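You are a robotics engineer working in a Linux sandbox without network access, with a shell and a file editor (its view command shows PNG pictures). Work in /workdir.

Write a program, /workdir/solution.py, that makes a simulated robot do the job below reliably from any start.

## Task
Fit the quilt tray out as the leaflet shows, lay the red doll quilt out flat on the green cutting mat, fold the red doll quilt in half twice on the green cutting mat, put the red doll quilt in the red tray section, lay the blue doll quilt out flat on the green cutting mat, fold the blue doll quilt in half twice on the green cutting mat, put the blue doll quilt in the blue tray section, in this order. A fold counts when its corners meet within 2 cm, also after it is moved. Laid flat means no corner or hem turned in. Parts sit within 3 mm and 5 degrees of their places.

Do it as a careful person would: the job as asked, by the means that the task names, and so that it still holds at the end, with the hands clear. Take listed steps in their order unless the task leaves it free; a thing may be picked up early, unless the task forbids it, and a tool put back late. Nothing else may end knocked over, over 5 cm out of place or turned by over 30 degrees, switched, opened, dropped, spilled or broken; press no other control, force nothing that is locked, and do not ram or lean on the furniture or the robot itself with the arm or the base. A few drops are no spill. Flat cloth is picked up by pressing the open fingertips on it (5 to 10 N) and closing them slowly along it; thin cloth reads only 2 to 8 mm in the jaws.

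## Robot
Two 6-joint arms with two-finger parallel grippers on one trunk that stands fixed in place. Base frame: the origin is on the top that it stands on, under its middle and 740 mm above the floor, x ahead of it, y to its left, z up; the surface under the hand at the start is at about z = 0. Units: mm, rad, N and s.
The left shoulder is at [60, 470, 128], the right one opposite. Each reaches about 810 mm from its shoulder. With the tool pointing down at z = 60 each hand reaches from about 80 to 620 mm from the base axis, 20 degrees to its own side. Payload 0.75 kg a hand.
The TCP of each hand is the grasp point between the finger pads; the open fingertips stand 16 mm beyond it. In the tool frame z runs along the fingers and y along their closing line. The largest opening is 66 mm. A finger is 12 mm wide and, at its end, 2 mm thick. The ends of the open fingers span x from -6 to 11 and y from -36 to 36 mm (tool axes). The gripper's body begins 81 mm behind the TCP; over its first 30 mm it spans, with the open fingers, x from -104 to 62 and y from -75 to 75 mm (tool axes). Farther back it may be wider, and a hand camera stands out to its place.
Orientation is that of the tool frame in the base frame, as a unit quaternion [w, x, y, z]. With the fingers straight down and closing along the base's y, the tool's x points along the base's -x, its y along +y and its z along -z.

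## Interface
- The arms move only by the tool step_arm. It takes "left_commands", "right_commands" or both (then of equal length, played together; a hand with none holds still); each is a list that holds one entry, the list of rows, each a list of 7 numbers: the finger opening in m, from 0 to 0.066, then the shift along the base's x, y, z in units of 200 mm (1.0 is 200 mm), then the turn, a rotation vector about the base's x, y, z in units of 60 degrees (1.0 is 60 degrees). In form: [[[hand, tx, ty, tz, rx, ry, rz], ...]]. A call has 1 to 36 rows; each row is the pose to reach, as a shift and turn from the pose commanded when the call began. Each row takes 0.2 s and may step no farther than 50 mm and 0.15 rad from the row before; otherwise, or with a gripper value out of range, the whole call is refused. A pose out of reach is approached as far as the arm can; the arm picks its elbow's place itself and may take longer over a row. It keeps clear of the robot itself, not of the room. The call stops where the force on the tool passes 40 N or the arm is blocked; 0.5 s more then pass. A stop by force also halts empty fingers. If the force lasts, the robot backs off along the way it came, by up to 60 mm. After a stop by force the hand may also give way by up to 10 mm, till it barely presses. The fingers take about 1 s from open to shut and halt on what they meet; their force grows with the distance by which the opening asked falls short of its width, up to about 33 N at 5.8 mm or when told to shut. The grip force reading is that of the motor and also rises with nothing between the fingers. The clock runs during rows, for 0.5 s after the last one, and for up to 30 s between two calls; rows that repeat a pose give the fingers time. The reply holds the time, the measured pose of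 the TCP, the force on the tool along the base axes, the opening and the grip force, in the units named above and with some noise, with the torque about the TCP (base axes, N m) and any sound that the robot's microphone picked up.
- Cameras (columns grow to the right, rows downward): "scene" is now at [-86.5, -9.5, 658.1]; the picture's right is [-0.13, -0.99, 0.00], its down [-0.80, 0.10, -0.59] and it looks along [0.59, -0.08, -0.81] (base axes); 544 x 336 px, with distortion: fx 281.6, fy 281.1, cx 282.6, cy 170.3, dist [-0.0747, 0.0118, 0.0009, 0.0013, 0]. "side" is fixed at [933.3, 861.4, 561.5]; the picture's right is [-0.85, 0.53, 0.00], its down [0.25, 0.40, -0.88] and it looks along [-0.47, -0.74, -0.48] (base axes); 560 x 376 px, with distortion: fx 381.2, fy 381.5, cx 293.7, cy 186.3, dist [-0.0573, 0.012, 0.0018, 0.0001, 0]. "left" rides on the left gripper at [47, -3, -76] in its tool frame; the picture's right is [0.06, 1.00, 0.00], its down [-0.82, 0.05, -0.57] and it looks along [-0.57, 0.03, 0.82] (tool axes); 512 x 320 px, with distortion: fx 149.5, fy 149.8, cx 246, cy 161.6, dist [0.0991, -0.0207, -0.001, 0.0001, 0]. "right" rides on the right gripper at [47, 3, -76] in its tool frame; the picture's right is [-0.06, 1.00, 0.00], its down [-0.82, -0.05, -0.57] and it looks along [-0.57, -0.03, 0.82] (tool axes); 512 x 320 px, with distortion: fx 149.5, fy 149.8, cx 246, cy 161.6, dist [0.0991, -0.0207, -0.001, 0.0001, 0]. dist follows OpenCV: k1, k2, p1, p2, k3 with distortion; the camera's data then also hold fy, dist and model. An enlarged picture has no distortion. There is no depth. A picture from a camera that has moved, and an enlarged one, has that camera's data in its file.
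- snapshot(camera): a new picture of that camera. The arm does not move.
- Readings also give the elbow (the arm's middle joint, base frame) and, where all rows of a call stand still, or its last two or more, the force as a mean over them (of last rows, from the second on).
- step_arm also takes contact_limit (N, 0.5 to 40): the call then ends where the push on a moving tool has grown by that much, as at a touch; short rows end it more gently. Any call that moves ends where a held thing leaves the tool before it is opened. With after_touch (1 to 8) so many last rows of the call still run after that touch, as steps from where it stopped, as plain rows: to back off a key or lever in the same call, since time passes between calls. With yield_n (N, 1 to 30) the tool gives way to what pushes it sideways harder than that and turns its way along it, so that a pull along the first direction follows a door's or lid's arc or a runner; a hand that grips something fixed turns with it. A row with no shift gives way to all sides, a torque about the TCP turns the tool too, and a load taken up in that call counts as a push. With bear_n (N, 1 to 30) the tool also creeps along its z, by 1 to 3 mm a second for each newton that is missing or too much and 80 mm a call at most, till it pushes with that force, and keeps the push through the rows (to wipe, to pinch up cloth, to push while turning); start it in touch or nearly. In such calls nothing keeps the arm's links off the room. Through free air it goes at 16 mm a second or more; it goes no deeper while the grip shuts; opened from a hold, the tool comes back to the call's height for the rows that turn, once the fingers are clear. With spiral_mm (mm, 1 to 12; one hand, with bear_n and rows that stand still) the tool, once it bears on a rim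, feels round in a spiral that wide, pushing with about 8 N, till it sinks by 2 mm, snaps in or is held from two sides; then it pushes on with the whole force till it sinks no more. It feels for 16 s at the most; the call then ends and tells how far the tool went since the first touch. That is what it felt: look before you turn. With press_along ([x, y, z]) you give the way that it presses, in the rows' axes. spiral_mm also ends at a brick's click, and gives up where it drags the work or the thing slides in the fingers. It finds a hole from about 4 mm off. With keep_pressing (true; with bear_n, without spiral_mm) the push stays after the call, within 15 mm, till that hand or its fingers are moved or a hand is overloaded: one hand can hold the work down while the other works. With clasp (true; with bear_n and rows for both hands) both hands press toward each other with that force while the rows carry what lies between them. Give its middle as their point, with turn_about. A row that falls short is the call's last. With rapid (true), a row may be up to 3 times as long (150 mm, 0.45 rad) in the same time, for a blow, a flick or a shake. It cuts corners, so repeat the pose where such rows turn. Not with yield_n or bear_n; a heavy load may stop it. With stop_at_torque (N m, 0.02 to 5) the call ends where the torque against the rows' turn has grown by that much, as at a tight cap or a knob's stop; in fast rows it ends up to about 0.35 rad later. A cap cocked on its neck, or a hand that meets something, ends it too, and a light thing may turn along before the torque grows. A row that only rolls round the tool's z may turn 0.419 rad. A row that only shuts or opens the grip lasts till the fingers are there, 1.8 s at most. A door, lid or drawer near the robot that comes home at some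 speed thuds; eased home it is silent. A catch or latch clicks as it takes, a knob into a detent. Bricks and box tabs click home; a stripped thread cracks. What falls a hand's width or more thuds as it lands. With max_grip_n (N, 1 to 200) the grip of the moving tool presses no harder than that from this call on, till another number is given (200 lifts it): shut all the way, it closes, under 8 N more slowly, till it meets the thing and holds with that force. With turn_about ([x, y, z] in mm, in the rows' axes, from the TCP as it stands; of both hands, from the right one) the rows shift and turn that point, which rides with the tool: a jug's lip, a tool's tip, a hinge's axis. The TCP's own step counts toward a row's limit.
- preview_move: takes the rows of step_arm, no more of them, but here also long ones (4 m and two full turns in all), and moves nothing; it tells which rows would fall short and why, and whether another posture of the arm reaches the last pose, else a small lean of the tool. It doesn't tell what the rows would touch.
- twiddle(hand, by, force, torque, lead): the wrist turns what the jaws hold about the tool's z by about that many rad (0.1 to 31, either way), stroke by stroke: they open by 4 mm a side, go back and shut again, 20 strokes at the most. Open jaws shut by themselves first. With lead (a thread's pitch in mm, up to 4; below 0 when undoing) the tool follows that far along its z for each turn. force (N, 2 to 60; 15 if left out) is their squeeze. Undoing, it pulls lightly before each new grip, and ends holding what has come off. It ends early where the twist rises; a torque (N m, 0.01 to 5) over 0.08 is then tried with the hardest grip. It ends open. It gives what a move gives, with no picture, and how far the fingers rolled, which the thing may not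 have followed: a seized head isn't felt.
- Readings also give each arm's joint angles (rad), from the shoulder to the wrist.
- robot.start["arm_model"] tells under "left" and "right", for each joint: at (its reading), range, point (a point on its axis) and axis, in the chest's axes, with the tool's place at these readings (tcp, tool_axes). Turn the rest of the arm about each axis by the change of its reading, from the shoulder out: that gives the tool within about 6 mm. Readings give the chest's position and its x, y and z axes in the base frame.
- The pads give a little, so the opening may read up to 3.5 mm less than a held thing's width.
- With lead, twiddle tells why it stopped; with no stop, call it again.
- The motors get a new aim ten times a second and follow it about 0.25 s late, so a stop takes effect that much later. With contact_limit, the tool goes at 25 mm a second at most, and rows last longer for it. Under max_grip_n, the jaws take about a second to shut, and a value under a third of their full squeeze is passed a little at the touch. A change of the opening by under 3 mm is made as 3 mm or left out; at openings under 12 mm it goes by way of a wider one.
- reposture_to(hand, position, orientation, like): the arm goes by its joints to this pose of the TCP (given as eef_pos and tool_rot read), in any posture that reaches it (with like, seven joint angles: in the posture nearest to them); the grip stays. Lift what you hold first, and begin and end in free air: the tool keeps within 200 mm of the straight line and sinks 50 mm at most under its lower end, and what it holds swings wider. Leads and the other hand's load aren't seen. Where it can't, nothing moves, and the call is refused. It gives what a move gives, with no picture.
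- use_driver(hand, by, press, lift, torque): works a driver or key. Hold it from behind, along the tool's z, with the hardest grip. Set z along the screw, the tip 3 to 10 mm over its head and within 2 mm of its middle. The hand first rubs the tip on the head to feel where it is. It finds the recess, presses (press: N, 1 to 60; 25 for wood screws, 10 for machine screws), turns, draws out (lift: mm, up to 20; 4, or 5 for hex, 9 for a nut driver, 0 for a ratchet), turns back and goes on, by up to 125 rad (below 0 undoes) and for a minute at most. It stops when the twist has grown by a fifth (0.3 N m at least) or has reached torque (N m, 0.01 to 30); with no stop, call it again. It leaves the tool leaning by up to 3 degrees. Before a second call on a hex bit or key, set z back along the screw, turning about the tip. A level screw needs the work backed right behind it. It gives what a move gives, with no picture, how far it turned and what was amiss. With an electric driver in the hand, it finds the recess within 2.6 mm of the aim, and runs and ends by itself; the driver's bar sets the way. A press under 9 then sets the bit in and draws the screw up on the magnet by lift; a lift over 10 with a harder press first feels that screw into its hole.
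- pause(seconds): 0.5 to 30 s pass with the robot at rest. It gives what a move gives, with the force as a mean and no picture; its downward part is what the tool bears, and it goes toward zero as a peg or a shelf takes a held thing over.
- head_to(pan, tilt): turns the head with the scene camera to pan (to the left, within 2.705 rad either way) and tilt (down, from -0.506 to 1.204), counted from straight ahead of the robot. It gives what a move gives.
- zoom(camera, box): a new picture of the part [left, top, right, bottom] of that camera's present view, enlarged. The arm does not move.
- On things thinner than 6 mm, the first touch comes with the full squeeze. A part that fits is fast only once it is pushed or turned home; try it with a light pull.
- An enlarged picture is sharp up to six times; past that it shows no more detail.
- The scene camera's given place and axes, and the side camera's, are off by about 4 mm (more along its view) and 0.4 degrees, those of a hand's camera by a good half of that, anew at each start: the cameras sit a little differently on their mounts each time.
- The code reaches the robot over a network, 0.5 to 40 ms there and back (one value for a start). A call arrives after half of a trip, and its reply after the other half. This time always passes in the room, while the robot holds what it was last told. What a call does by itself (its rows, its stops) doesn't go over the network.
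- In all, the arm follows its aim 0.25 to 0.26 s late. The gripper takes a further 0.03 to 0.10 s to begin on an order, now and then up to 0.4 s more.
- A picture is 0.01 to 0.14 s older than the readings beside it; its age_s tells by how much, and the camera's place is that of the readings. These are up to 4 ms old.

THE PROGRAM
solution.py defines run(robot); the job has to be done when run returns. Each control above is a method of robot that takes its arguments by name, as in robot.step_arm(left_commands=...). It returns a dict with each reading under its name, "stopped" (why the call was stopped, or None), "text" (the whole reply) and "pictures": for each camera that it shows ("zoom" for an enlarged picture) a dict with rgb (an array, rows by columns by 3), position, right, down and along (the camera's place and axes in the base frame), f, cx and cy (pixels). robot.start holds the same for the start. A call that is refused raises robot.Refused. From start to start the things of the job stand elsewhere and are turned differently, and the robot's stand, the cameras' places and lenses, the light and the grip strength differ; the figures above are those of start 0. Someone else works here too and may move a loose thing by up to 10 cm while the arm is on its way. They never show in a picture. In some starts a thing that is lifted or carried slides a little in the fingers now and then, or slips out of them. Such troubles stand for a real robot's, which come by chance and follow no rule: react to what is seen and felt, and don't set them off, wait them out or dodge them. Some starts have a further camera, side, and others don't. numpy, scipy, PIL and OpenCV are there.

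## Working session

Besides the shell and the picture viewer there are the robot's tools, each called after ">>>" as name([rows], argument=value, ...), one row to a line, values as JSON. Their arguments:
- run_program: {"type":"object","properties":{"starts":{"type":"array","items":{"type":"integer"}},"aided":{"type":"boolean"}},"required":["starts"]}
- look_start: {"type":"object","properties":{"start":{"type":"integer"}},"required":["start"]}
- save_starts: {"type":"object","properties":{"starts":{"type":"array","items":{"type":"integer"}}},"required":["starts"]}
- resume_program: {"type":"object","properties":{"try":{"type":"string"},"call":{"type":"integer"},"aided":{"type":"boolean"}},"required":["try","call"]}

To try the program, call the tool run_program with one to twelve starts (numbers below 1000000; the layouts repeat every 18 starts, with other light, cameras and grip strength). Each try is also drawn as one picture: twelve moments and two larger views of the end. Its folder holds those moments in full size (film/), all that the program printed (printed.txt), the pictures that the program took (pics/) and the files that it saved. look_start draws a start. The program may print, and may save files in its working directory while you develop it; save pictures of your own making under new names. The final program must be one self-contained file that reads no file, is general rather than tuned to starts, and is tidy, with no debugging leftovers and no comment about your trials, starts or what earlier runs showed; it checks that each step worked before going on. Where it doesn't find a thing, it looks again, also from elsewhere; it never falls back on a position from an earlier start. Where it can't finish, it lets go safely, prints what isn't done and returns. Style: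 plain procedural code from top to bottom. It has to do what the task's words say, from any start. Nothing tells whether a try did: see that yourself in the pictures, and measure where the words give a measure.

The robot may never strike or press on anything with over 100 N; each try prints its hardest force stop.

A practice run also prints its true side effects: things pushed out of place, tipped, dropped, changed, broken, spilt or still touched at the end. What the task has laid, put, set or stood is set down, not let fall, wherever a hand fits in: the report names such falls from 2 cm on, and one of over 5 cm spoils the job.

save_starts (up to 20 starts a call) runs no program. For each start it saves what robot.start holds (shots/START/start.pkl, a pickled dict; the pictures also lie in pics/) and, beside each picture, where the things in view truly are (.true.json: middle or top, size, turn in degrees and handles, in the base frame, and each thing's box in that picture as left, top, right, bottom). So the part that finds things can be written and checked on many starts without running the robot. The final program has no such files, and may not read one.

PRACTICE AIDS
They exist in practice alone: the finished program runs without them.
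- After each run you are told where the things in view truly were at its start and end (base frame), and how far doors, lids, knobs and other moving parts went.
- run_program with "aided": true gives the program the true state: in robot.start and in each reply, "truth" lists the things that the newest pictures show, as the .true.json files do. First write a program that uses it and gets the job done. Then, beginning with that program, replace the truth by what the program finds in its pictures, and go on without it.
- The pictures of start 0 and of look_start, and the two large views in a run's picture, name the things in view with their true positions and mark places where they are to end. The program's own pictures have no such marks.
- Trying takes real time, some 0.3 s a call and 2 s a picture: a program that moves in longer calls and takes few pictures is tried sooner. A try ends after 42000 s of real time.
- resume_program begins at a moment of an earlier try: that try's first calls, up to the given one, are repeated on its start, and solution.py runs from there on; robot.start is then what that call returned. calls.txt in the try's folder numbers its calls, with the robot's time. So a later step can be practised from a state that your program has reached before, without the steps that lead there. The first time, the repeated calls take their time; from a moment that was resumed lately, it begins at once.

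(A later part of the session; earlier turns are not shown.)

>>> run_program(starts=[47,48,49,50,51,52,53,54,55,56,57,58], aided=true)

```text
start 47: the program ran to its end; ended at 900 s after 544 calls; force stops 0; side effects: none; picture: runs/056_start47/film.png
truly, at the start (base frame, mm): oak quilt tray middle [375.0, -406.0, 25.0], turned -88.0 degrees; tray divider middle [297.0, -237.0, 36.0], turned 3.0 degrees; cedar block middle [426.0, -230.0, 24.0], turned 3.0 degrees; lavender block middle [486.0, -227.0, 24.0], turned 3.0 degrees; cedar block middle [546.0, -224.0, 24.0], turned 3.0 degrees; red doll quilt middle [298.0, 218.0, 20.0], its own corners [[296.0, 214.0, 3.0], [377.0, 276.0, 10.0], [418.0, 149.0, 22.0], [221.0, 128.0, 3.0]], 35% lying open; green cutting mat top [380.0, -50.0, 0.0], turned -90.0 degrees; red tray section top [271.0, -410.0, 6.0], turned -88.0 degrees; blue doll quilt middle [548.0, 211.0, 22.0], its own corners [[460.0, 215.0, 3.0], [576.0, 277.0, 3.0], [668.0, 195.0, 9.0], [546.0, 214.0, 74.0]], 28% lying open; blue tray section top [479.0, -401.0, 6.0], turned -88.0 degrees; fittings holder middle [381.0, -233.0, 10.0], turned -87.0 degrees
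truly, at the end (base frame, mm): oak quilt tray middle [374.0, -415.0, 25.0], turned -87.0 degrees; tray divider middle [374.0, -416.0, 34.0], turned 93.0 degrees; cedar block middle [372.0, -356.0, 54.0], turned 3.0 degrees; lavender block middle [375.0, -416.0, 54.0], turned 3.0 degrees; cedar block middle [377.0, -476.0, 54.0], turned 3.0 degrees; red doll quilt middle [272.0, -436.0, 18.0], its own corners [[210.0, -509.0, 20.0], [210.0, -503.0, 28.0], [201.0, -495.0, 9.0], [206.0, -511.0, 12.0]], 27% lying open; green cutting mat top [380.0, -50.0, 0.0], turned -90.0 degrees; red tray section top [270.0, -420.0, 6.0], turned -87.0 degrees; blue doll quilt middle [474.0, -423.0, 18.0], its own corners [[406.0, -479.0, 31.0], [410.0, -496.0, 19.0], [401.0, -490.0, 14.0], [405.0, -485.0, 9.0]], 27% lying open; blue tray section top [478.0, -410.0, 6.0], turned -87.0 degrees; fittings holder middle [376.0, -232.0, 10.0], turned -87.0 degrees
The tray is fitted out, and both quilts lie folded in their sections.
wall 5741 sim 900

start 48: the program ran to its end; ended at 1080 s after 614 calls; force stops 0; side effects: none; picture: runs/056_start48/film.png
truly, at the start (base frame, mm): oak quilt tray middle [372.0, -356.0, 25.0], turned -89.0 degrees; tray divider middle [290.0, -195.0, 36.0], turned 0.0 degrees; cedar block middle [420.0, -195.0, 24.0], turned 0.0 degrees; lavender block middle [480.0, -195.0, 24.0], turned 0.0 degrees; cedar block middle [540.0, -195.0, 24.0], turned 0.0 degrees; red doll quilt middle [298.0, 268.0, 20.0], its own corners [[296.0, 264.0, 3.0], [377.0, 326.0, 10.0], [418.0, 199.0, 22.0], [221.0, 178.0, 3.0]], 35% lying open; green cutting mat top [380.0, 0.0, 0.0], turned -90.0 degrees; red tray section top [268.0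, -357.0, 6.0], turned -89.0 degrees; blue doll quilt middle [548.0, 261.0, 22.0], its own corners [[460.0, 265.0, 3.0], [576.0, 327.0, 3.0], [668.0, 245.0, 9.0], [546.0, 264.0, 74.0]], 28% lying open; blue tray section top [476.0, -355.0, 6.0], turned -89.0 degrees; fittings holder middle [375.0, -195.0, 10.0], turned -90.0 degrees; quilt tray leaflet middle [690.0, -50.0, 133.0], turned -90.0 degrees
truly, at the end (base frame, mm): oak quilt tray middle [368.0, -363.0, 25.0], turned -88.0 degrees; tray divider middle [368.0, -364.0, 34.0], turned 92.0 degrees; cedar block middle [366.0, -304.0, 54.0], turned 3.0 degrees; lavender block middle [369.0, -364.0, 54.0], turned 2.0 degrees; cedar block middle [371.0, -424.0, 54.0], turned 2.0 degrees; red doll quilt middle [263.0, -376.0, 18.0], its own corners [[201.0, -441.0, 9.0], [201.0, -443.0, 32.0], [203.0, -454.0, 21.0], [197.0, -452.0, 15.0]], 27% lying open; green cutting mat top [380.0, 0.0, 0.0], turned -90.0 degrees; red tray section top [264.0, -367.0, 6.0], turned -88.0 degrees; blue doll quilt middle [319.0, 39.0, 3.0], its own corners [[461.0, 184.0, 3.0], [450.0, -113.0, 3.0], [174.0, -106.0, 4.0], [184.0, 187.0, 3.0]], 100% lying open; blue tray section top [472.0, -359.0, 6.0], turned -88.0 degrees; fittings holder middle [375.0, -196.0, 10.0], turned -90.0 degrees
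Stopped: dev cap. Not done: fold and put away the blue quilt.
wall 6992 sim 1080

start 49: the program ran to its end; ended at 993 s after 630 calls; force stops 0; side effects: none; picture: runs/056_start49/film.png
truly, at the start (base frame, mm): oak quilt tray middle [378.0, -359.0, 25.0], turned -90.0 degrees; tray divider middle [290.0, -195.0, 36.0], turned 0.0 degrees; cedar block middle [420.0, -195.0, 24.0], turned 0.0 degrees; lavender block middle [480.0, -195.0, 24.0], turned 0.0 degrees; cedar block middle [540.0, -195.0, 24.0], turned 0.0 degrees; red doll quilt middle [298.0, 268.0, 20.0], its own corners [[296.0, 264.0, 3.0], [377.0, 326.0, 10.0], [418.0, 199.0, 22.0], [221.0, 178.0, 3.0]], 35% lying open; green cutting mat top [380.0, 0.0, 0.0], turned -90.0 degrees; red tray section top [274.0, -360.0, 6.0], turned -90.0 degrees; blue doll quilt middle [548.0, 261.0, 22.0], its own corners [[460.0, 265.0, 3.0], [576.0, 327.0, 3.0], [668.0, 245.0, 9.0], [546.0, 264.0, 74.0]], 28% lying open; blue tray section top [482.0, -359.0, 6.0], turned -90.0 degrees; fittings holder middle [375.0, -195.0, 10.0], turned -90.0 degrees
truly, at the end (base frame, mm): oak quilt tray middle [375.0, -375.0, 25.0], turned -90.0 degrees; tray divider middle [375.0, -376.0, 34.0], turned 90.0 degrees; cedar block middle [376.0, -316.0, 54.0], turned 0.0 degrees; lavender block middle [375.0, -376.0, 54.0], turned -1.0 degrees; cedar block middle [376.0, -436.0, 54.0], turned 0.0 degrees; red doll quilt middle [269.0, -385.0, 18.0], its own corners [[205.0, -446.0, 32.0], [201.0, -449.0, 9.0], [203.0, -458.0, 13.0], [207.0, -459.0, 22.0]], 26% lying open; green cutting mat top [380.0, 0.0, 0.0], turned -90.0 degrees; red tray section top [271.0, -375.0, 6.0],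 turned -90.0 degrees; blue doll quilt middle [474.0, -389.0, 20.0], its own corners [[409.0, -462.0, 12.0], [411.0, -460.0, 23.0], [407.0, -454.0, 32.0], [411.0, -452.0, 9.0]], 27% lying open; blue tray section top [479.0, -376.0, 6.0], turned -90.0 degrees; fittings holder middle [374.0, -198.0, 10.0], turned -89.0 degrees
The tray is fitted out, and both quilts lie folded in their sections.
wall 5886 sim 992

start 50: the program ran to its end; ended at 1053 s after 605 calls; force stops 0; side effects: none; picture: runs/056_start50/film.png
truly, at the start (base frame, mm): oak quilt tray middle [379.0, -370.0, 25.0], turned -93.0 degrees; tray divider middle [290.0, -195.0, 36.0], turned 0.0 degrees; cedar block middle [420.0, -195.0, 24.0], turned 0.0 degrees; lavender block middle [480.0, -195.0, 24.0], turned 0.0 degrees; cedar block middle [540.0, -195.0, 24.0], turned 0.0 degrees; red doll quilt middle [298.0, 268.0, 20.0], its own corners [[296.0, 264.0, 3.0], [377.0, 326.0, 10.0], [418.0, 199.0, 22.0], [221.0, 178.0, 3.0]], 35% lying open; green cutting mat top [380.0, 0.0, 0.0], turned -90.0 degrees; red tray section top [275.0, -364.0, 6.0], turned -93.0 degrees; blue doll quilt middle [548.0, 261.0, 22.0], its own corners [[460.0, 265.0, 3.0], [576.0, 327.0, 3.0], [668.0, 245.0, 9.0], [546.0, 264.0, 74.0]], 28% lying open; blue tray section top [483.0, -375.0, 6.0], turned -93.0 degrees; fittings holder middle [375.0, -195.0, 10.0], turned -90.0 degrees
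truly, at the end (base frame, mm): oak quilt tray middle [375.0, -383.0, 25.0], turned -92.0 degrees; tray divider middle [375.0, -384.0, 34.0], turned 88.0 degrees; cedar block middle [377.0, -324.0, 54.0], turned -2.0 degrees; lavender block middle [374.0, -385.0, 54.0], turned -2.0 degrees; cedar block middle [373.0, -444.0, 54.0], turned -2.0 degrees; red doll quilt middle [268.0, -393.0, 18.0], its own corners [[207.0, -464.0, 22.0], [194.0, -452.0, 31.0], [196.0, -451.0, 9.0], [201.0, -464.0, 13.0]], 27% lying open; green cutting mat top [380.0, 0.0, 0.0], turned -90.0 degrees; red tray section top [271.0, -379.0, 6.0], turned -92.0 degrees; blue doll quilt middle [475.0, -397.0, 18.0], its own corners [[409.0, -468.0, 20.0], [407.0, -470.0, 14.0], [407.0, -458.0, 9.0], [403.0, -458.0, 28.0]], 27% lying open; blue tray section top [479.0, -387.0, 6.0], turned -92.0 degrees; fittings holder middle [375.0, -197.0, 10.0], turned -90.0 degrees
The tray is fitted out, and both quilts lie folded in their sections.
wall 6661 sim 1053

start 51: the program ran to its end; ended at 1230 s after 1169 calls; force stops 8, the hardest at 44 N; side effects: none; picture: runs/056_start51/film.png
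truly, at the start (base frame, mm): oak quilt tray middle [379.0, -417.0, 25.0], turned -90.0 degrees; tray divider middle [299.0, -245.0, 36.0], turned 6.0 degrees; cedar block middle [429.0, -231.0, 24.0], turned 6.0 degrees; lavender block middle [488.0, -225.0, 24.0], turned 6.0 degrees; cedar block middle [548.0, -218.0, 24.0], turned 6.0 degrees; red doll quilt middle [298.0, 218.0, 20.0], its own corners [[296.0, 214.0, 3.0], [377.0, 276.0, 10.0], [418.0, 149.0, 22.0], [221.0, 128.0, 3.0]], 35% lying open; green cutting mat top [380.0, -50.0, 0.0], turned -90.0 degrees; red tray section top [275.0, -418.0, 6.0], turned -90.0 degrees; blue doll quilt middle [548.0, 211.0, 22.0], its own corners [[460.0, 215.0, 3.0], [576.0, 277.0, 3.0], [668.0, 195.0, 9.0], [546.0, 214.0, 74.0]], 28% lying open; blue tray section top [483.0, -417.0, 6.0], turned -90.0 degrees; fittings holder middle [384.0, -236.0, 10.0], turned -84.0 degrees
truly, at the end (base frame, mm): oak quilt tray middle [379.0, -417.0, 25.0], turned -90.0 degrees; tray divider middle [379.0, -416.0, 34.0], turned 90.0 degrees; cedar block middle [379.0, -356.0, 54.0], turned 0.0 degrees; lavender block middle [341.0, -136.0, 16.0], turned -1.0 degrees; cedar block middle [380.0, -476.0, 54.0], turned 0.0 degrees; red doll quilt middle [298.0, 218.0, 20.0], its own corners [[296.0, 214.0, 3.0], [377.0, 276.0, 10.0], [418.0, 149.0, 22.0], [221.0, 128.0, 3.0]], 35% lying open; green cutting mat top [380.0, -50.0, 0.0], turned -90.0 degrees; red tray section top [275.0, -418.0, 6.0], turned -90.0 degrees; blue doll quilt middle [548.0, 211.0, 22.0], its own corners [[460.0, 215.0, 3.0], [576.0, 277.0, 3.0], [668.0, 195.0, 9.0], [546.0, 214.0, 74.0]], 28% lying open; blue tray section top [483.0, -417.0,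 6.0], turned -90.0 degrees; fittings holder middle [384.0, -236.0, 10.0], turned -84.0 degrees
Stopped: the lavender block could not be fitted. Not done: fit out the tray; fold and put away the red quilt; fold and put away the blue quilt.
wall 4670 sim 1230

start 52: the program ran to its end; ended at 260 s after 170 calls; force stops 0; side effects: none; picture: runs/056_start52/film.png
truly, at the start (base frame, mm): oak quilt tray middle [381.0, -418.0, 25.0], turned -92.0 degrees; tray divider middle [290.0, -234.0, 36.0], turned 1.0 degrees; cedar block middle [420.0, -233.0, 24.0], turned 1.0 degrees; lavender block middle [480.0, -232.0, 24.0], turned 1.0 degrees; cedar block middle [540.0, -231.0, 24.0], turned 1.0 degrees; red doll quilt middle [298.0, 218.0, 20.0], its own corners [[296.0, 214.0, 3.0], [377.0, 276.0, 10.0], [418.0, 149.0, 22.0], [221.0, 128.0, 3.0]], 35% lying open; green cutting mat top [380.0, -50.0, 0.0], turned -90.0 degrees; red tray section top [277.0, -415.0, 6.0], turned -92.0 degrees; blue doll quilt middle [548.0, 211.0, 22.0], its own corners [[460.0, 215.0, 3.0], [576.0, 277.0, 3.0], [668.0, 195.0, 9.0], [546.0, 214.0, 74.0]], 28% lying open; blue tray section top [485.0, -421.0, 6.0], turned -92.0 degrees; fittings holder middle [375.0, -233.0, 10.0], turned -89.0 degrees
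truly, at the end (base frame, mm): oak quilt tray middle [381.0, -418.0, 25.0], turned -92.0 degrees; tray divider middle [381.0, -418.0, 34.0], turned 88.0 degrees; cedar block middle [338.0, -135.0, 16.0], turned 0.0 degrees; lavender block middle [480.0, -234.0, 24.0], turned 1.0 degrees; cedar block middle [540.0, -232.0, 24.0], turned 1.0 degrees; red doll quilt middle [298.0, 218.0, 20.0], its own corners [[296.0, 214.0, 3.0], [377.0, 276.0, 10.0], [418.0, 149.0, 22.0], [221.0, 128.0, 3.0]], 35% lying open; green cutting mat top [380.0, -50.0, 0.0], turned -90.0 degrees; red tray section top [277.0, -415.0, 6.0], turned -92.0 degrees; blue doll quilt middle [548.0, 211.0, 22.0], its own corners [[460.0, 215.0, 3.0], [576.0, 277.0, 3.0], [668.0, 195.0, 9.0], [546.0, 214.0, 74.0]], 28% lying open; blue tray section top [485.0, -421.0, 6.0], turned -92.0 degrees; fittings holder middle [375.0, -236.0, 10.0], turned -89.0 degrees
Stopped: the cedar block could not be fitted. Not done: fit out the tray; fold and put away the red quilt; fold and put away the blue quilt.
wall 907 sim 260

start 53: the program ran to its end; ended at 991 s after 597 calls; force stops 0; side effects: none; picture: runs/056_start53/film.png
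truly, at the start (base frame, mm): oak quilt tray middle [385.0, -410.0, 25.0], turned -90.0 degrees; tray divider middle [290.0, -229.0, 36.0], turned 0.0 degrees; cedar block middle [420.0, -229.0, 24.0], turned 0.0 degrees; lavender block middle [480.0, -229.0, 24.0], turned 0.0 degrees; cedar block middle [540.0, -229.0, 24.0], turned 0.0 degrees; red doll quilt middle [298.0, 218.0, 20.0], its own corners [[296.0, 214.0, 3.0], [377.0, 276.0, 10.0], [418.0, 149.0, 22.0], [221.0, 128.0, 3.0]], 35% lying open; green cutting mat top [380.0, -50.0, 0.0], turned -90.0 degrees; red tray section top [281.0, -410.0, 6.0], turned -90.0 degrees; blue doll quilt middle [548.0, 211.0, 22.0], its own corners [[460.0, 215.0, 3.0], [576.0, 277.0, 3.0], [668.0, 195.0, 9.0], [546.0, 214.0, 74.0]], 28% lying open; blue tray section top [489.0, -410.0, 6.0], turned -90.0 degrees; fittings holder middle [375.0, -229.0, 10.0], turned -90.0 degrees
truly, at the end (base frame, mm): oak quilt tray middle [383.0, -424.0, 25.0], turned -90.0 degrees; tray divider middle [382.0, -425.0, 34.0], turned 90.0 degrees; cedar block middle [382.0, -365.0, 54.0], turned 0.0 degrees; lavender block middle [383.0, -425.0, 54.0], turned 1.0 degrees; cedar block middle [383.0, -485.0, 54.0], turned 1.0 degrees; red doll quilt middle [281.0, -431.0, 20.0], its own corners [[211.0, -491.0, 10.0], [217.0, -500.0, 14.0], [222.0, -506.0, 17.0], [210.0, -492.0, 24.0]], 26% lying open; green cutting mat top [380.0, -50.0, 0.0], turned -90.0 degrees; red tray section top [279.0, -425.0, 6.0], turned -90.0 degrees; blue doll quilt middle [483.0, -426.0, 20.0], its own corners [[417.0, -490.0, 27.0], [417.0, -487.0, 9.0], [417.0, -498.0, 15.0], [421.0, -499.0, 21.0]], 26% lying open; blue tray section top [487.0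, -423.0, 6.0], turned -90.0 degrees; fittings holder middle [360.0, -223.0, 10.0], turned -89.0 degrees
The tray is fitted out, and both quilts lie folded in their sections.
wall 6249 sim 991

start 54: the program ran to its end; ended at 793 s after 493 calls; force stops 0; side effects: none; picture: runs/056_start54/film.png
truly, at the start (base frame, mm): oak quilt tray middle [379.0, -368.0, 25.0], turned -87.0 degrees; tray divider middle [290.0, -195.0, 36.0], turned 0.0 degrees; cedar block middle [420.0, -195.0, 24.0], turned 0.0 degrees; lavender block middle [480.0, -195.0, 24.0], turned 0.0 degrees; cedar block middle [540.0, -195.0, 24.0], turned 0.0 degrees; red doll quilt middle [298.0, 268.0, 20.0], its own corners [[296.0, 264.0, 3.0], [377.0, 326.0, 10.0], [418.0, 199.0, 22.0], [221.0, 178.0, 3.0]], 35% lying open; green cutting mat top [380.0, 0.0, 0.0], turned -90.0 degrees; red tray section top [275.0, -373.0, 6.0], turned -87.0 degrees; blue doll quilt middle [548.0, 261.0, 22.0], its own corners [[460.0, 265.0, 3.0], [576.0, 327.0, 3.0], [668.0, 245.0, 9.0], [546.0, 264.0, 74.0]], 28% lying open; blue tray section top [483.0, -362.0, 6.0], turned -87.0 degrees; fittings holder middle [375.0, -195.0, 10.0], turned -90.0 degrees; quilt tray leaflet middle [690.0, -50.0, 133.0], turned -90.0 degrees
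truly, at the end (base frame, mm): oak quilt tray middle [378.0, -374.0, 25.0], turned -86.0 degrees; tray divider middle [378.0, -375.0, 34.0], turned 94.0 degrees; cedar block middle [374.0, -315.0, 54.0], turned 4.0 degrees; lavender block middle [378.0, -375.0, 54.0], turned 4.0 degrees; cedar block middle [382.0, -435.0, 54.0], turned 4.0 degrees; red doll quilt middle [278.0, -402.0, 19.0], its own corners [[217.0, -469.0, 21.0], [207.0, -464.0, 30.0], [207.0, -469.0, 9.0], [215.0, -478.0, 15.0]], 26% lying open; green cutting mat top [380.0, 0.0, 0.0], turned -90.0 degrees; red tray section top [274.0, -381.0, 6.0], turned -86.0 degrees; blue doll quilt middle [477.0, -380.0, 18.0], its own corners [[415.0, -451.0, 29.0], [415.0, -448.0, 9.0], [417.0, -460.0, 15.0], [418.0, -456.0, 21.0]], 26% lying open; blue tray section top [481.0, -367.0, 6.0], turned -86.0 degrees; fittings holder middle [375.0, -196.0, 10.0], turned -90.0 degrees
The tray is fitted out, and both quilts lie folded in their sections.
wall 4569 sim 793

start 55: the program ran to its end; ended at 1091 s after 646 calls; force stops 0; side effects: none; picture: runs/056_start55/film.png
truly, at the start (base frame, mm): oak quilt tray middle [375.0, -366.0, 25.0], turned -91.0 degrees; tray divider middle [290.0, -195.0, 36.0], turned 0.0 degrees; cedar block middle [420.0, -195.0, 24.0], turned 0.0 degrees; lavender block middle [480.0, -195.0, 24.0], turned 0.0 degrees; cedar block middle [540.0, -195.0, 24.0], turned 0.0 degrees; red doll quilt middle [298.0, 268.0, 20.0], its own corners [[296.0, 264.0, 3.0], [377.0, 326.0, 10.0], [418.0, 199.0, 22.0], [221.0, 178.0, 3.0]], 35% lying open; green cutting mat top [380.0, 0.0, 0.0], turned -90.0 degrees; red tray section top [271.0,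 -365.0, 6.0], turned -91.0 degrees; blue doll quilt middle [548.0, 261.0, 22.0], its own corners [[460.0, 265.0, 3.0], [576.0, 327.0, 3.0], [668.0, 245.0, 9.0], [546.0, 264.0, 74.0]], 28% lying open; blue tray section top [479.0, -368.0, 6.0], turned -91.0 degrees; fittings holder middle [375.0, -195.0, 10.0], turned -90.0 degrees
truly, at the end (base frame, mm): oak quilt tray middle [372.0, -379.0, 25.0], turned -90.0 degrees; tray divider middle [372.0, -380.0, 34.0], turned 90.0 degrees; cedar block middle [372.0, -321.0, 54.0], turned 0.0 degrees; lavender block middle [372.0, -380.0, 54.0], turned 0.0 degrees; cedar block middle [372.0, -440.0, 54.0], turned 0.0 degrees; red doll quilt middle [268.0, -392.0, 18.0], its own corners [[198.0, -448.0, 32.0], [205.0, -464.0, 26.0], [194.0, -458.0, 14.0], [194.0, -453.0, 9.0]], 27% lying open; green cutting mat top [380.0, 0.0, 0.0], turned -90.0 degrees; red tray section top [268.0, -379.0, 6.0], turned -90.0 degrees; blue doll quilt middle [471.0, -391.0, 20.0], its own corners [[409.0, -457.0, 27.0], [410.0, -459.0, 9.0], [409.0, -467.0, 14.0], [415.0, -470.0, 21.0]], 26% lying open; blue tray section top [476.0, -379.0, 6.0], turned -90.0 degrees; fittings holder middle [375.0, -196.0, 10.0], turned -90.0 degrees
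The tray is fitted out, and both quilts lie folded in their sections.
wall 6863 sim 1090

start 56: the program ran to its end; ended at 1164 s after 682 calls; force stops 0; side effects: none; picture: runs/056_start56/film.png
truly, at the start (base frame, mm): oak quilt tray middle [382.0, -418.0, 25.0], turned -91.0 degrees; tray divider middle [291.0, -233.0, 36.0], turned 0.0 degrees; cedar block middle [421.0, -234.0, 24.0], turned 0.0 degrees; lavender block middle [481.0, -234.0, 24.0], turned 0.0 degrees; cedar block middle [541.0, -234.0, 24.0], turned 0.0 degrees; red doll quilt middle [298.0, 218.0, 20.0], its own corners [[296.0, 214.0, 3.0], [377.0, 276.0, 10.0], [418.0, 149.0, 22.0], [221.0, 128.0, 3.0]], 35% lying open; green cutting mat top [380.0, -50.0, 0.0], turned -90.0 degrees; red tray section top [278.0, -416.0, 6.0], turned -91.0 degrees; blue doll quilt middle [548.0, 211.0, 22.0], its own corners [[460.0, 215.0, 3.0], [576.0, 277.0, 3.0], [668.0, 195.0, 9.0], [546.0, 214.0, 74.0]], 28% lying open; blue tray section top [486.0, -420.0, 6.0], turned -91.0 degrees; fittings holder middle [376.0, -233.0, 10.0], turned -90.0 degrees
truly, at the end (base frame, mm): oak quilt tray middle [379.0, -431.0, 25.0], turned -91.0 degrees; tray divider middle [379.0, -431.0, 34.0], turned 89.0 degrees; cedar block middle [379.0, -370.0, 54.0], turned -1.0 degrees; lavender block middle [378.0, -430.0, 54.0], turned 0.0 degrees; cedar block middle [378.0, -491.0, 54.0], turned -1.0 degrees; red doll quilt middle [275.0, -436.0, 19.0], its own corners [[209.0, -498.0, 26.0], [207.0, -501.0, 9.0], [207.0, -506.0, 14.0], [217.0, -513.0, 22.0]], 26% lying open; green cutting mat top [380.0, -50.0, 0.0], turned -90.0 degrees; red tray section top [275.0,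 -430.0, 6.0], turned -91.0 degrees; blue doll quilt middle [480.0, -445.0, 18.0], its own corners [[406.0, -511.0, 23.0], [409.0, -504.0, 28.0], [408.0, -500.0, 9.0], [412.0, -513.0, 12.0]], 27% lying open; blue tray section top [483.0, -432.0, 6.0], turned -91.0 degrees; fittings holder middle [376.0, -235.0, 10.0], turned -90.0 degrees
The tray is fitted out, and both quilts lie folded in their sections.
wall 7318 sim 1164

start 57: the program ran to its end; ended at 386 s after 270 calls; force stops 0; side effects: none; picture: runs/056_start57/film.png
truly, at the start (base frame, mm): oak quilt tray middle [373.0, -419.0, 25.0], turned -90.0 degrees; tray divider middle [298.0, -246.0, 36.0], turned 3.0 degrees; cedar block middle [428.0, -239.0, 24.0], turned 3.0 degrees; lavender block middle [487.0, -235.0, 24.0], turned 3.0 degrees; cedar block middle [547.0, -232.0, 24.0], turned 3.0 degrees; red doll quilt middle [298.0, 218.0, 20.0], its own corners [[296.0, 214.0, 3.0], [377.0, 276.0, 10.0], [418.0, 149.0, 22.0], [221.0, 128.0, 3.0]], 35% lying open; green cutting mat top [380.0, -50.0, 0.0], turned -90.0 degrees; red tray section top [269.0, -418.0, 6.0], turned -90.0 degrees; blue doll quilt middle [548.0, 211.0, 22.0], its own corners [[460.0, 215.0, 3.0], [576.0, 277.0, 3.0], [668.0, 195.0, 9.0], [546.0, 214.0, 74.0]], 28% lying open; blue tray section top [477.0, -419.0, 6.0], turned -90.0 degrees; fittings holder middle [383.0, -241.0, 10.0], turned -87.0 degrees
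truly, at the end (base frame, mm): oak quilt tray middle [373.0, -419.0, 25.0], turned -90.0 degrees; tray divider middle [372.0, -420.0, 34.0], turned 90.0 degrees; cedar block middle [372.0, -360.0, 54.0], turned -1.0 degrees; lavender block middle [426.0, -175.0, 16.0], turned 5.0 degrees; cedar block middle [372.0, -481.0, 54.0], turned 0.0 degrees; red doll quilt middle [298.0, 218.0, 20.0], its own corners [[296.0, 214.0, 3.0], [377.0, 276.0, 10.0], [418.0, 149.0, 22.0], [221.0, 128.0, 3.0]], 35% lying open; green cutting mat top [380.0, -50.0, 0.0], turned -90.0 degrees; red tray section top [269.0, -419.0, 6.0], turned -90.0 degrees; blue doll quilt middle [548.0, 211.0, 22.0], its own corners [[460.0, 215.0, 3.0], [576.0, 277.0, 3.0], [668.0, 195.0, 9.0], [546.0, 214.0, 74.0]], 28% lying open; blue tray section top [477.0, -419.0, 6.0], turned -90.0 degrees; fittings holder middle [383.0, -241.0, 10.0], turned -87.0 degrees
Stopped: the lavender block could not be fitted. Not done: fit out the tray; fold and put away the red quilt; fold and put away the blue quilt.
wall 1417 sim 386

start 58: the program ran to its end; ended at 731 s after 459 calls; force stops 0; side effects: none; picture: runs/056_start58/film.png
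truly, at the start (base frame, mm): oak quilt tray middle [379.0, -410.0, 25.0], turned -90.0 degrees; tray divider middle [305.0, -236.0, 36.0], turned 0.0 degrees; cedar block middle [435.0, -236.0, 24.0], turned 0.0 degrees; lavender block middle [495.0, -236.0, 24.0], turned 0.0 degrees; cedar block middle [555.0, -236.0, 24.0], turned 0.0 degrees; red doll quilt middle [298.0, 218.0, 20.0], its own corners [[296.0, 214.0, 3.0], [377.0, 276.0, 10.0], [418.0, 149.0, 22.0], [221.0, 128.0, 3.0]], 35% lying open; green cutting mat top [380.0, -50.0, 0.0], turned -90.0 degrees; red tray section top [275.0, -409.0, 6.0], turned -90.0 degrees; blue doll quilt middle [548.0, 211.0, 22.0], its own corners [[460.0, 215.0, 3.0], [576.0, 277.0, 3.0], [668.0, 195.0, 9.0], [546.0, 214.0, 74.0]], 28% lying open; blue tray section top [483.0, -410.0, 6.0], turned -90.0 degrees; fittings holder middle [390.0, -236.0, 10.0], turned -90.0 degrees
truly, at the end (base frame, mm): oak quilt tray middle [376.0, -427.0, 25.0], turned -90.0 degrees; tray divider middle [376.0, -428.0, 34.0], turned 90.0 degrees; cedar block middle [376.0, -368.0, 54.0], turned 0.0 degrees; lavender block middle [376.0, -427.0, 54.0], turned 0.0 degrees; cedar block middle [376.0, -487.0, 54.0], turned 0.0 degrees; red doll quilt middle [274.0, -435.0, 19.0], its own corners [[211.0, -497.0, 26.0], [214.0, -504.0, 9.0], [210.0, -511.0, 14.0], [215.0, -512.0, 21.0]], 26% lying open; green cutting mat top [380.0, -50.0, 0.0], turned -90.0 degrees; red tray section top [272.0, -427.0, 6.0], turned -90.0 degrees; blue doll quilt middle [477.0, -440.0, 18.0], its own corners [[405.0, -496.0, 30.0], [411.0, -508.0, 22.0], [404.0, -508.0, 12.0], [401.0, -497.0, 9.0]], 27% lying open; blue tray section top [480.0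, -427.0, 6.0], turned -90.0 degrees; fittings holder middle [390.0, -237.0, 10.0], turned -90.0 degrees
The tray is fitted out, and both quilts lie folded in their sections.
wall 4449 sim 731
```

```bash
cd /workdir; for s in 47 48 49 50 53 54 55 56 58; do echo "== $s $(grep -h 'stowed' runs/056_start$s/log.txt | sed 's/.*TRUE //; s/pack at.*SPREAD//' | tr '\n' ';') $(grep -h '<< lay_by_hem\|<< lay_by_corner\|<< fold_twice\|<< put_away' runs/056_start$s/log.txt | awk '{printf "%s", ($4=="lay_by_hem"?"H":$4=="lay_by_corner"?"C":$4=="fold_twice"?($5=="True"?"[F]":"[x]"):"<"$5">")}')"; done
```

```text
== 47 red stowed  17;blue stowed  17; CCHH[F]<True>CCHHHH[x]HHH[F]<True>
== 48 red stowed  13;blue stowed  11; CCCHHHH[F]<True>CHH[F]<False>CCCCCHHH
== 49 red stowed  13;blue stowed  10; CCHHHHH[F]<True>CCHH[F]<True>
== 50 red stowed  18;blue stowed  13; CCHH[F]<True>CCHHHH[x]HHHCHHH[F]<True>
== 53 red stowed  19;blue stowed  13; CHH[x]HCHHH[F]<True>CCHH[x]HH[F]<True>
== 54 red stowed  17;blue stowed  12; CCHH[F]<True>CHH[F]<True>
== 55 red stowed  17;blue stowed  14; CCHHHH[x]CHH[x]H[F]<True>CCCHH[F]<True>
== 56 red stowed  17;blue stowed  14; CHH[x]HHH[F]<True>CCHH[x]HHCCHH[x]HHH[F]<True>
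== 58 red stowed  16;blue stowed  15; CHHH[F]<True>CCHH[F]<True>
```

```bash
cd /workdir; grep -v "^\[[0-9]* [0-9]*s\]     fit\|pic " runs/056_start52/log.txt | sed -n '25,140p' | cut -c1-210
```

```text
[38 59s] take -> [0.1 0.0 20.5 | yaw 180.0 tilt -0.3 0.0]
[38 59s] line_up ... divider 0
[39 63s]   move right (336.2 -417.5 90.4 | 88.4 0.1 3.4) err (-0.3 3.2 1.7 | 0.3 -1.9 0.9) F [0.6, 0.4, 2.7] gap 10.9 
[44 64s]   move right (376.5 -417.8 85.4 | 88.5 -0.1 4.0) err (-3.1 -0.8 -3.8 | 0.1 -0.3 -0.6) F [-7.3, -0.7, -1.1] gap 10.9 
[46 70s]   settle right 3 calls (376.5 -417.8 85.4 | 88.5 -0.1 4.0) err (-0.1 0.1 -0.5 | 0.0 -0.0 -0.0)
[50 70s] line_up -> [1.3 0.4 21.0 | yaw -179.9 tilt 0.3 0.3]
[50 70s] push_home ... divider 0
[51 75s]   move right (376.8 -420.5 62.0 | 88.5 -0.2 0.3) err (-0.6 -1.6 1.3 | -0.0 -0.0 0.0) F [-1.2, -0.2, 2.3] gap 10.9 
[52 79s]   move right (376.2 -422.0 25.0 | 88.5 -0.2 0.3) err (0.8 0.2 0.9 | 0.1 0.2 -0.1) F [1.2, -0.1, 3.6] gap 10.9 
[53 80s]   hold right {'bear_n': 8} (377.0 -421.9 25.7 | 88.6 0.0 0.2) F [-0.5, 1.0, 17.2] gap 10.9 25.8 
[53 80s] push_home -> True
[54 81s]   hold right {} (376.1 -421.7 22.0 | 88.6 -0.3 0.2) F [1.1, 0.6, 4.4] gap 34.0 0.1 
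[55 83s]   move right (376.1 -421.7 104.0 | 88.6 -0.3 0.2) err (-0.5 0.5 -0.1 | 0.6 0.2 -0.1) F [-0.1, 0.3, -4.8] gap 34.0 
[55 83s] part_at_seat ... divider
[59 83s] part_at_seat -> [376.0 -422.7 5.0 | yaw 88.3 tilt -0.1 0.0] True
[59 83s] fit_part -> None
[59 83s] fit_part ... cedar block 60.0
[59 83s] find_part ... cedar block
[60 83s] find_part -> [415.6 -238.2 7.0 | yaw 90.5 tilt 0.0 0.0]
[60 83s] take ... cedar block
[61 86s]   move right (415.6 -238.2 53.0 | 90.5 0.0 0.0) err (3.0 -0.8 -0.2 | -0.6 0.4 -0.4) F [0.7, 1.0, 3.9] gap 50.0 
[64 92s]   settle right 2 calls (414.7 -237.8 47.3 | 91.3 0.0 0.0) err (-0.8 0.4 0.7 | 0.0 -0.0 0.1)
[65 94s]   move right (414.7 -237.8 16.3 | 91.3 -0.0 0.0) err (0.3 -0.8 0.4 | -0.2 0.2 -0.2) F [0.9, 0.6, 3.8] gap 50.0 
[66 95s]   hold right {} (414.1 -239.3 15.0 | 91.2 -0.1 -0.4) F [2.7, 1.4, 6.7] gap 31.3 25.9 
[66 95s] take -> [-1.5 -0.0 7.8 | yaw 180.0 tilt -0.4 0.0]
[66 95s] line_up ... cedar block 60.0 0
[67 97s]   move right (378.0 -360.0 83.3 | 88.3 0.4 13.2) err (1.7 2.6 5.2 | -0.2 0.3 0.6) F [8.5, 2.0, -0.3] gap 31.3 
[73 105s]   settle right 2 calls (377.8 -358.8 77.8 | 88.1 0.2 12.5) err (-0.0 -0.0 0.5 | 0.2 0.1 -0.2)
[79 112s]   settle right 2 calls (376.4 -357.6 80.4 | 88.5 0.2 11.0) err (-0.2 0.2 0.3 | 0.2 -0.3 -0.3)
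[85 120s]   settle right 2 calls (375.1 -357.1 81.9 | 88.5 0.3 12.3) err (0.2 -0.2 0.5 | -0.1 0.2 -0.2)
[90 125s]   settle right 1 calls (374.7 -356.5 81.9 | 88.4 0.2 12.9) err (-0.4 -0.2 -0.2 | -0.1 -0.1 -0.1)
[94 125s] line_up -> [3.0 -3.2 11.0 | yaw -179.9 tilt -0.7 0.3]
[94 125s] push_home ... cedar block 60.0 0
[95 133s]   move right (374.7 -361.4 52.4 | 88.4 -0.4 -0.9) err (1.2 -3.1 6.6 | 0.1 0.5 0.4) F [0.4, 0.9, 4.0] gap 31.3 stopped in row 25 (right hand): the force on the tool changed by as much as was asked; the
[96 135s]   move right (375.9 -364.5 81.4 | 88.5 0.2 -0.5) err (-2.5 1.0 1.5 | 0.3 0.1 0.4) F [-0.1, -0.1, -4.6] gap 31.3 
[96 135s] push_home -> False
[96 135s] line_up ... cedar block 60.0 1.5
[101 139s]   move right (371.4 -356.2 80.1 | 88.5 -0.1 -3.4) err (0.2 -2.7 -1.0 | -0.5 -0.3 -0.3) F [-5.6, -3.5, -1.6] gap 31.3 
[104 147s]   settle right 4 calls (371.4 -356.2 80.1 | 88.5 -0.1 -3.4) err (-0.6 -0.1 1.0 | -0.1 -0.0 -0.1)
[108 147s] line_up -> [-0.1 -4.4 9.4 | yaw 179.9 tilt -16.9 0.7]
[108 147s] push_home ... cedar block 60.0 1.5
[109 155s]   move right (370.9 -360.8 51.9 | 88.3 -0.4 -17.2) err (1.5 -3.1 5.1 | -0.1 0.3 -0.3) F [-7.6, -5.7, 13.0] gap 31.3 
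[110 156s]   move right (372.4 -363.8 46.9 | 88.2 -0.0 -17.4) err (-1.2 0.3 8.8 | -0.0 -0.0 -0.0) F [-2.9, -1.1, -1.1] gap 31.3 stopped in row 3 (right hand): the force on the tool changed by as much as was ask
[111 157s]   move right (371.2 -363.5 46.9 | 88.2 -0.0 -17.4) err (0.6 -0.3 8.8 | -0.2 0.1 -0.0) F [-0.9, -2.0, 1.0] gap 31.3 stopped in row 4 (right hand): the force on the tool changed by as much as was asked
[112 159s]   move right (371.8 -363.9 46.9 | 88.0 0.1 -17.4) err (0.2 0.0 8.9 | 0.0 -0.1 0.1) F [-3.5, -1.0, -0.2] gap 31.3 stopped in row 4 (right hand): the force on the tool changed by as much as was asked; 
[113 161s]   move right (372.0 -363.8 80.9 | 88.0 0.0 -17.4) err (1.9 1.4 3.3 | 0.5 0.7 0.4) F [0.3, 0.7, -5.7] gap 31.3 
[113 161s] push_home -> False
[113 161s] line_up ... cedar block 60.0 -1.5
[120 171s]   settle right 3 calls (374.2 -357.6 77.2 | 88.4 -1.0 -21.4) err (0.0 0.4 0.4 | 0.0 0.1 0.2)
[124 171s] line_up -> [-2.6 -4.8 5.2 | yaw 179.8 tilt -33.0 0.8]
[124 171s] push_home ... cedar block 60.0 -1.5
[125 179s]   move right (374.7 -363.4 47.2 | 88.2 -1.6 -35.2) err (0.2 -5.2 6.1 | -0.2 0.4 -1.0) F [-7.6, -4.7, 12.8] gap 31.3 
[126 180s]   move right (374.9 -368.6 42.2 | 88.0 -1.3 -36.2) err (0.2 0.3 10.1 | -0.3 0.1 -0.3) F [-0.8, -1.0, -0.1] gap 30.9 stopped in row 3 (right hand): the force on the tool changed by as much as was aske
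[127 181s]   move right (375.1 -368.3 42.2 | 87.7 -1.1 -36.5) err (0.2 -0.0 10.1 | -0.3 0.0 -0.0) F [-1.2, -1.1, 0.5] gap 30.9 stopped in row 5 (right hand): the force on the tool changed by as much as was aske
[128 183s]   move right (375.3 -368.3 42.2 | 87.4 -1.1 -36.5) err (0.2 0.1 10.0 | -0.3 -0.1 0.0) F [0.8, 2.2, 3.1] gap 30.9 stopped in row 5 (right hand): the force on the tool changed by as much as was asked; 
[129 185s]   move right (375.5 -368.2 76.2 | 87.1 -1.2 -36.4) err (0.4 2.9 1.9 | 0.6 0.1 0.9) F [0.2, -0.4, -5.1] gap 30.9 
[129 185s] push_home -> False
[129 185s] line_up ... cedar block 60.0 0
[134 188s]   move right (373.7 -357.7 75.2 | 88.9 -1.1 -25.4) err (1.4 -0.7 2.4 | -0.4 -0.0 -0.0) F [6.9, 5.2, -0.9] gap 30.9 
[137 196s]   settle right 4 calls (373.7 -357.7 75.2 | 88.9 -1.1 -25.4) err (0.0 -0.0 0.3 | 0.0 -0.2 0.2)
[141 196s] line_up -> [-3.5 -4.5 4.1 | yaw -179.5 tilt -36.1 0.5]
[141 196s] push_home ... cedar block 60.0 0
[142 203s]   move right (373.1 -363.5 47.4 | 89.1 -1.5 -39.0) err (-0.2 -2.7 4.7 | 0.1 0.4 -0.6) F [-8.3, -5.4, 10.6] gap 30.9 
[143 204s]   move right (372.9 -366.2 42.4 | 89.2 -1.1 -39.5) err (0.0 0.1 9.5 | -0.3 0.2 -0.3) F [-0.7, -0.8, 1.5] gap 30.9 stopped in row 3 (right hand): the force on the tool changed by as much as was asked;
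[144 206s]   move right (372.9 -366.1 42.4 | 88.9 -0.9 -39.9) err (0.1 0.1 9.5 | -0.5 0.1 0.1) F [-1.5, -1.2, 0.8] gap 30.9 stopped in row 4 (right hand): the force on the tool changed by as much as was asked; 
[145 207s]   move right (373.0 -366.0 42.4 | 88.4 -0.8 -39.8) err (0.2 -0.0 9.5 | 0.3 0.0 -0.1) F [-0.8, -0.7, 0.8] gap 30.9 stopped in row 4 (right hand): the force on the tool changed by as much as was asked;
[146 209s]   move right (373.2 -366.1 76.4 | 88.7 -0.8 -39.9) err (0.2 2.4 2.7 | 0.3 0.1 0.8) F [-0.1, -0.2, -5.9] gap 30.9 
[146 209s] push_home -> False
[147 212s]   move right (330.1 -148.5 23.4 | 89.3 -1.5 -39.1) err (1.1 -1.5 -2.3 | 0.1 0.3 -0.4) F [1.3, 2.7, 2.2] gap 30.9 
[148 214s]   move right (330.1 -148.5 3.4 | 89.3 -1.5 -39.1) err (0.3 -0.6 0.3 | -0.2 -0.0 -0.1) F [0.4, 1.9, 2.8] gap 30.9 
[149 216s]   hold right {'bear_n': 8, 'press_along': [0, 0, -1]} (330.3 -148.9 3.2 | 88.4 -1.3 -39.4) F [2.4, 7.3, 12.0] gap 30.9 26.7 
[150 217s]   hold right {} (335.2 -149.5 3.3 | 88.7 -0.7 -38.7) F [6.4, 5.7, 9.5] gap 53.0 0.1 
[151 219s]   move right (335.2 -149.5 104.0 | 88.7 -0.7 -38.7) err (-3.9 0.7 -5.3 | 0.3 -1.1 -0.8) F [-2.1, -2.6, -4.8] gap 54.1 
[151 219s] take ... cedar block
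[152 221s]   move right (334.5 -148.4 46.0 | 88.6 0.0 0.0) err (-0.8 0.3 7.2 | -0.5 0.5 1.1) F [1.2, 1.4, 3.3] gap 50.0 
[153 221s] take -> None
[154 225s]   move right (250.0 -490.0 200.0 | 0.0 0.0 0.0) err (0.2 2.6 1.4 | 0.0 -0.1 -0.1) F [2.8, 0.3, -0.9] gap 50.0 
[154 225s] find_part ... cedar block
[155 225s] find_part -> [327.9 -136.6 6.6 | yaw 89.7 tilt -0.0 0.2]
[155 225s] take ... cedar block
[156 230s]   move right (327.9 -136.6 52.6 | 89.7 0.0 0.0) err (1.2 -3.3 -4.9 | -0.2 -0.4 -0.6) F [0.8, 1.4, 3.9] gap 50.0 
[157 230s] take -> None
[158 234s]   move right (250.0 -490.0 200.0 | 0.0 0.0 0.0) err (-2.3 2.2 5.0 | 0.4 0.3 -0.7) F [2.3, 0.5, -2.6] gap 50.0 
[158 234s] find_part ... cedar block
[159 234s] find_part -> [328.0 -136.7 6.5 | yaw 89.7 tilt -0.0 0.2]
[159 234s] take ... cedar block
[160 239s]   move right (328.0 -136.7 52.5 | 89.7 0.0 0.0) err (2.3 -1.2 -4.6 | -0.4 -0.8 -0.1) F [1.4, 2.2, 3.2] gap 50.0 
[161 239s] take -> None
[162 243s]   move right (250.0 -490.0 200.0 | 0.0 0.0 0.0) err (-1.4 0.8 4.1 | 0.3 0.3 -0.9) F [3.0, -0.7, -0.8] gap 50.0 
[162 243s] find_part ... cedar block
[163 243s] find_part -> [328.0 -136.6 6.6 | yaw 89.7 tilt -0.0 0.2]
[163 243s] take ... cedar block
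[164 247s]   move right (328.0 -136.6 52.6 | 89.7 0.0 0.0) err (1.6 -0.6 -5.1 | -0.2 -0.9 -0.5) F [1.4, 1.1, 4.4] gap 50.0 
[165 247s] take -> None
[166 251s]   move right (250.0 -490.0 200.0 | 0.0 0.0 0.0) err (-2.5 1.5 4.0 | 0.4 -0.0 -0.8) F [3.3, -0.3, -0.7] gap 50.0 
[166 251s] find_part ... cedar block
[167 251s] find_part -> [327.9 -136.6 6.6 | yaw 89.8 tilt -0.0 0.2]
[167 251s] take ... cedar block
[168 256s]   move right (327.9 -136.6 52.6 | 89.8 0.0 0.0) err (2.3 -1.2 -4.5 | -0.7 -0.9 -0.1) F [1.6, 0.6, 4.6] gap 50.0 
[169 256s] take -> None
[170 260s]   move right (250.0 -490.0 200.0 | 0.0 0.0 0.0) err (-2.5 0.4 6.1 | 0.6 0.6 -0.8) F [2.5, -0.5, 0.1] gap 50.0 
```

```bash
cd /workdir; ls; wc -l src/*.py exp/dev.py exp/devc.py; cat build.sh; ls runs | tail -15
```

```text
an1.py
an2.py
an3.py
an4.py
an5.py
an6.py
an7.py
an8.py
an9.py
build.sh
cam.py
cols.py
cols2.py
dims.py
exp
fric.py
fric2.py
fric3.py
ik.py
kin.py
lag.py
lib.py
maps.py
matfit.py
mk.sh
mkresume.py
mock.py
mont.py
pics
runs
shots
show.py
shows.py
solution.py
src
stages.py
start0
summ.py
tfit.py
tfit2.py
tips.py
tmp
var.sh
   78 src/00_head.py
  210 src/10_arm.py
  274 src/20_camera.py
  209 src/30_shapes.py
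  314 src/40_fit.py
  179 src/50_see_cloth.py
  334 src/60_flatten.py
  200 src/70_fold.py
   97 src/80_stow.py
   36 src/90_main.py
   69 exp/dev.py
   81 exp/devc.py
 2081 total
#!/bin/bash
# build.sh expN  -> dev build ; build.sh expN r -> resume build ; build.sh -> final build
cd /workdir
if [ -z "$1" ]; then cat src/*.py > solution.py; elif [ -z "$2" ]; then cat src/*.py exp/dev.py exp/devc.py exp/$1.py > solution.py; else cat src/*.py exp/dev.py exp/resume_state.py exp/devc.py exp/$1.py > solution.py; fi
python3 -c "import ast;ast.parse(open('solution.py').read())" && wc -l solution.py
055_start42
055_start43
055_start44
056_start47
056_start48
056_start49
056_start50
056_start51
056_start52
056_start53
056_start54
056_start55
056_start56
056_start57
056_start58
```

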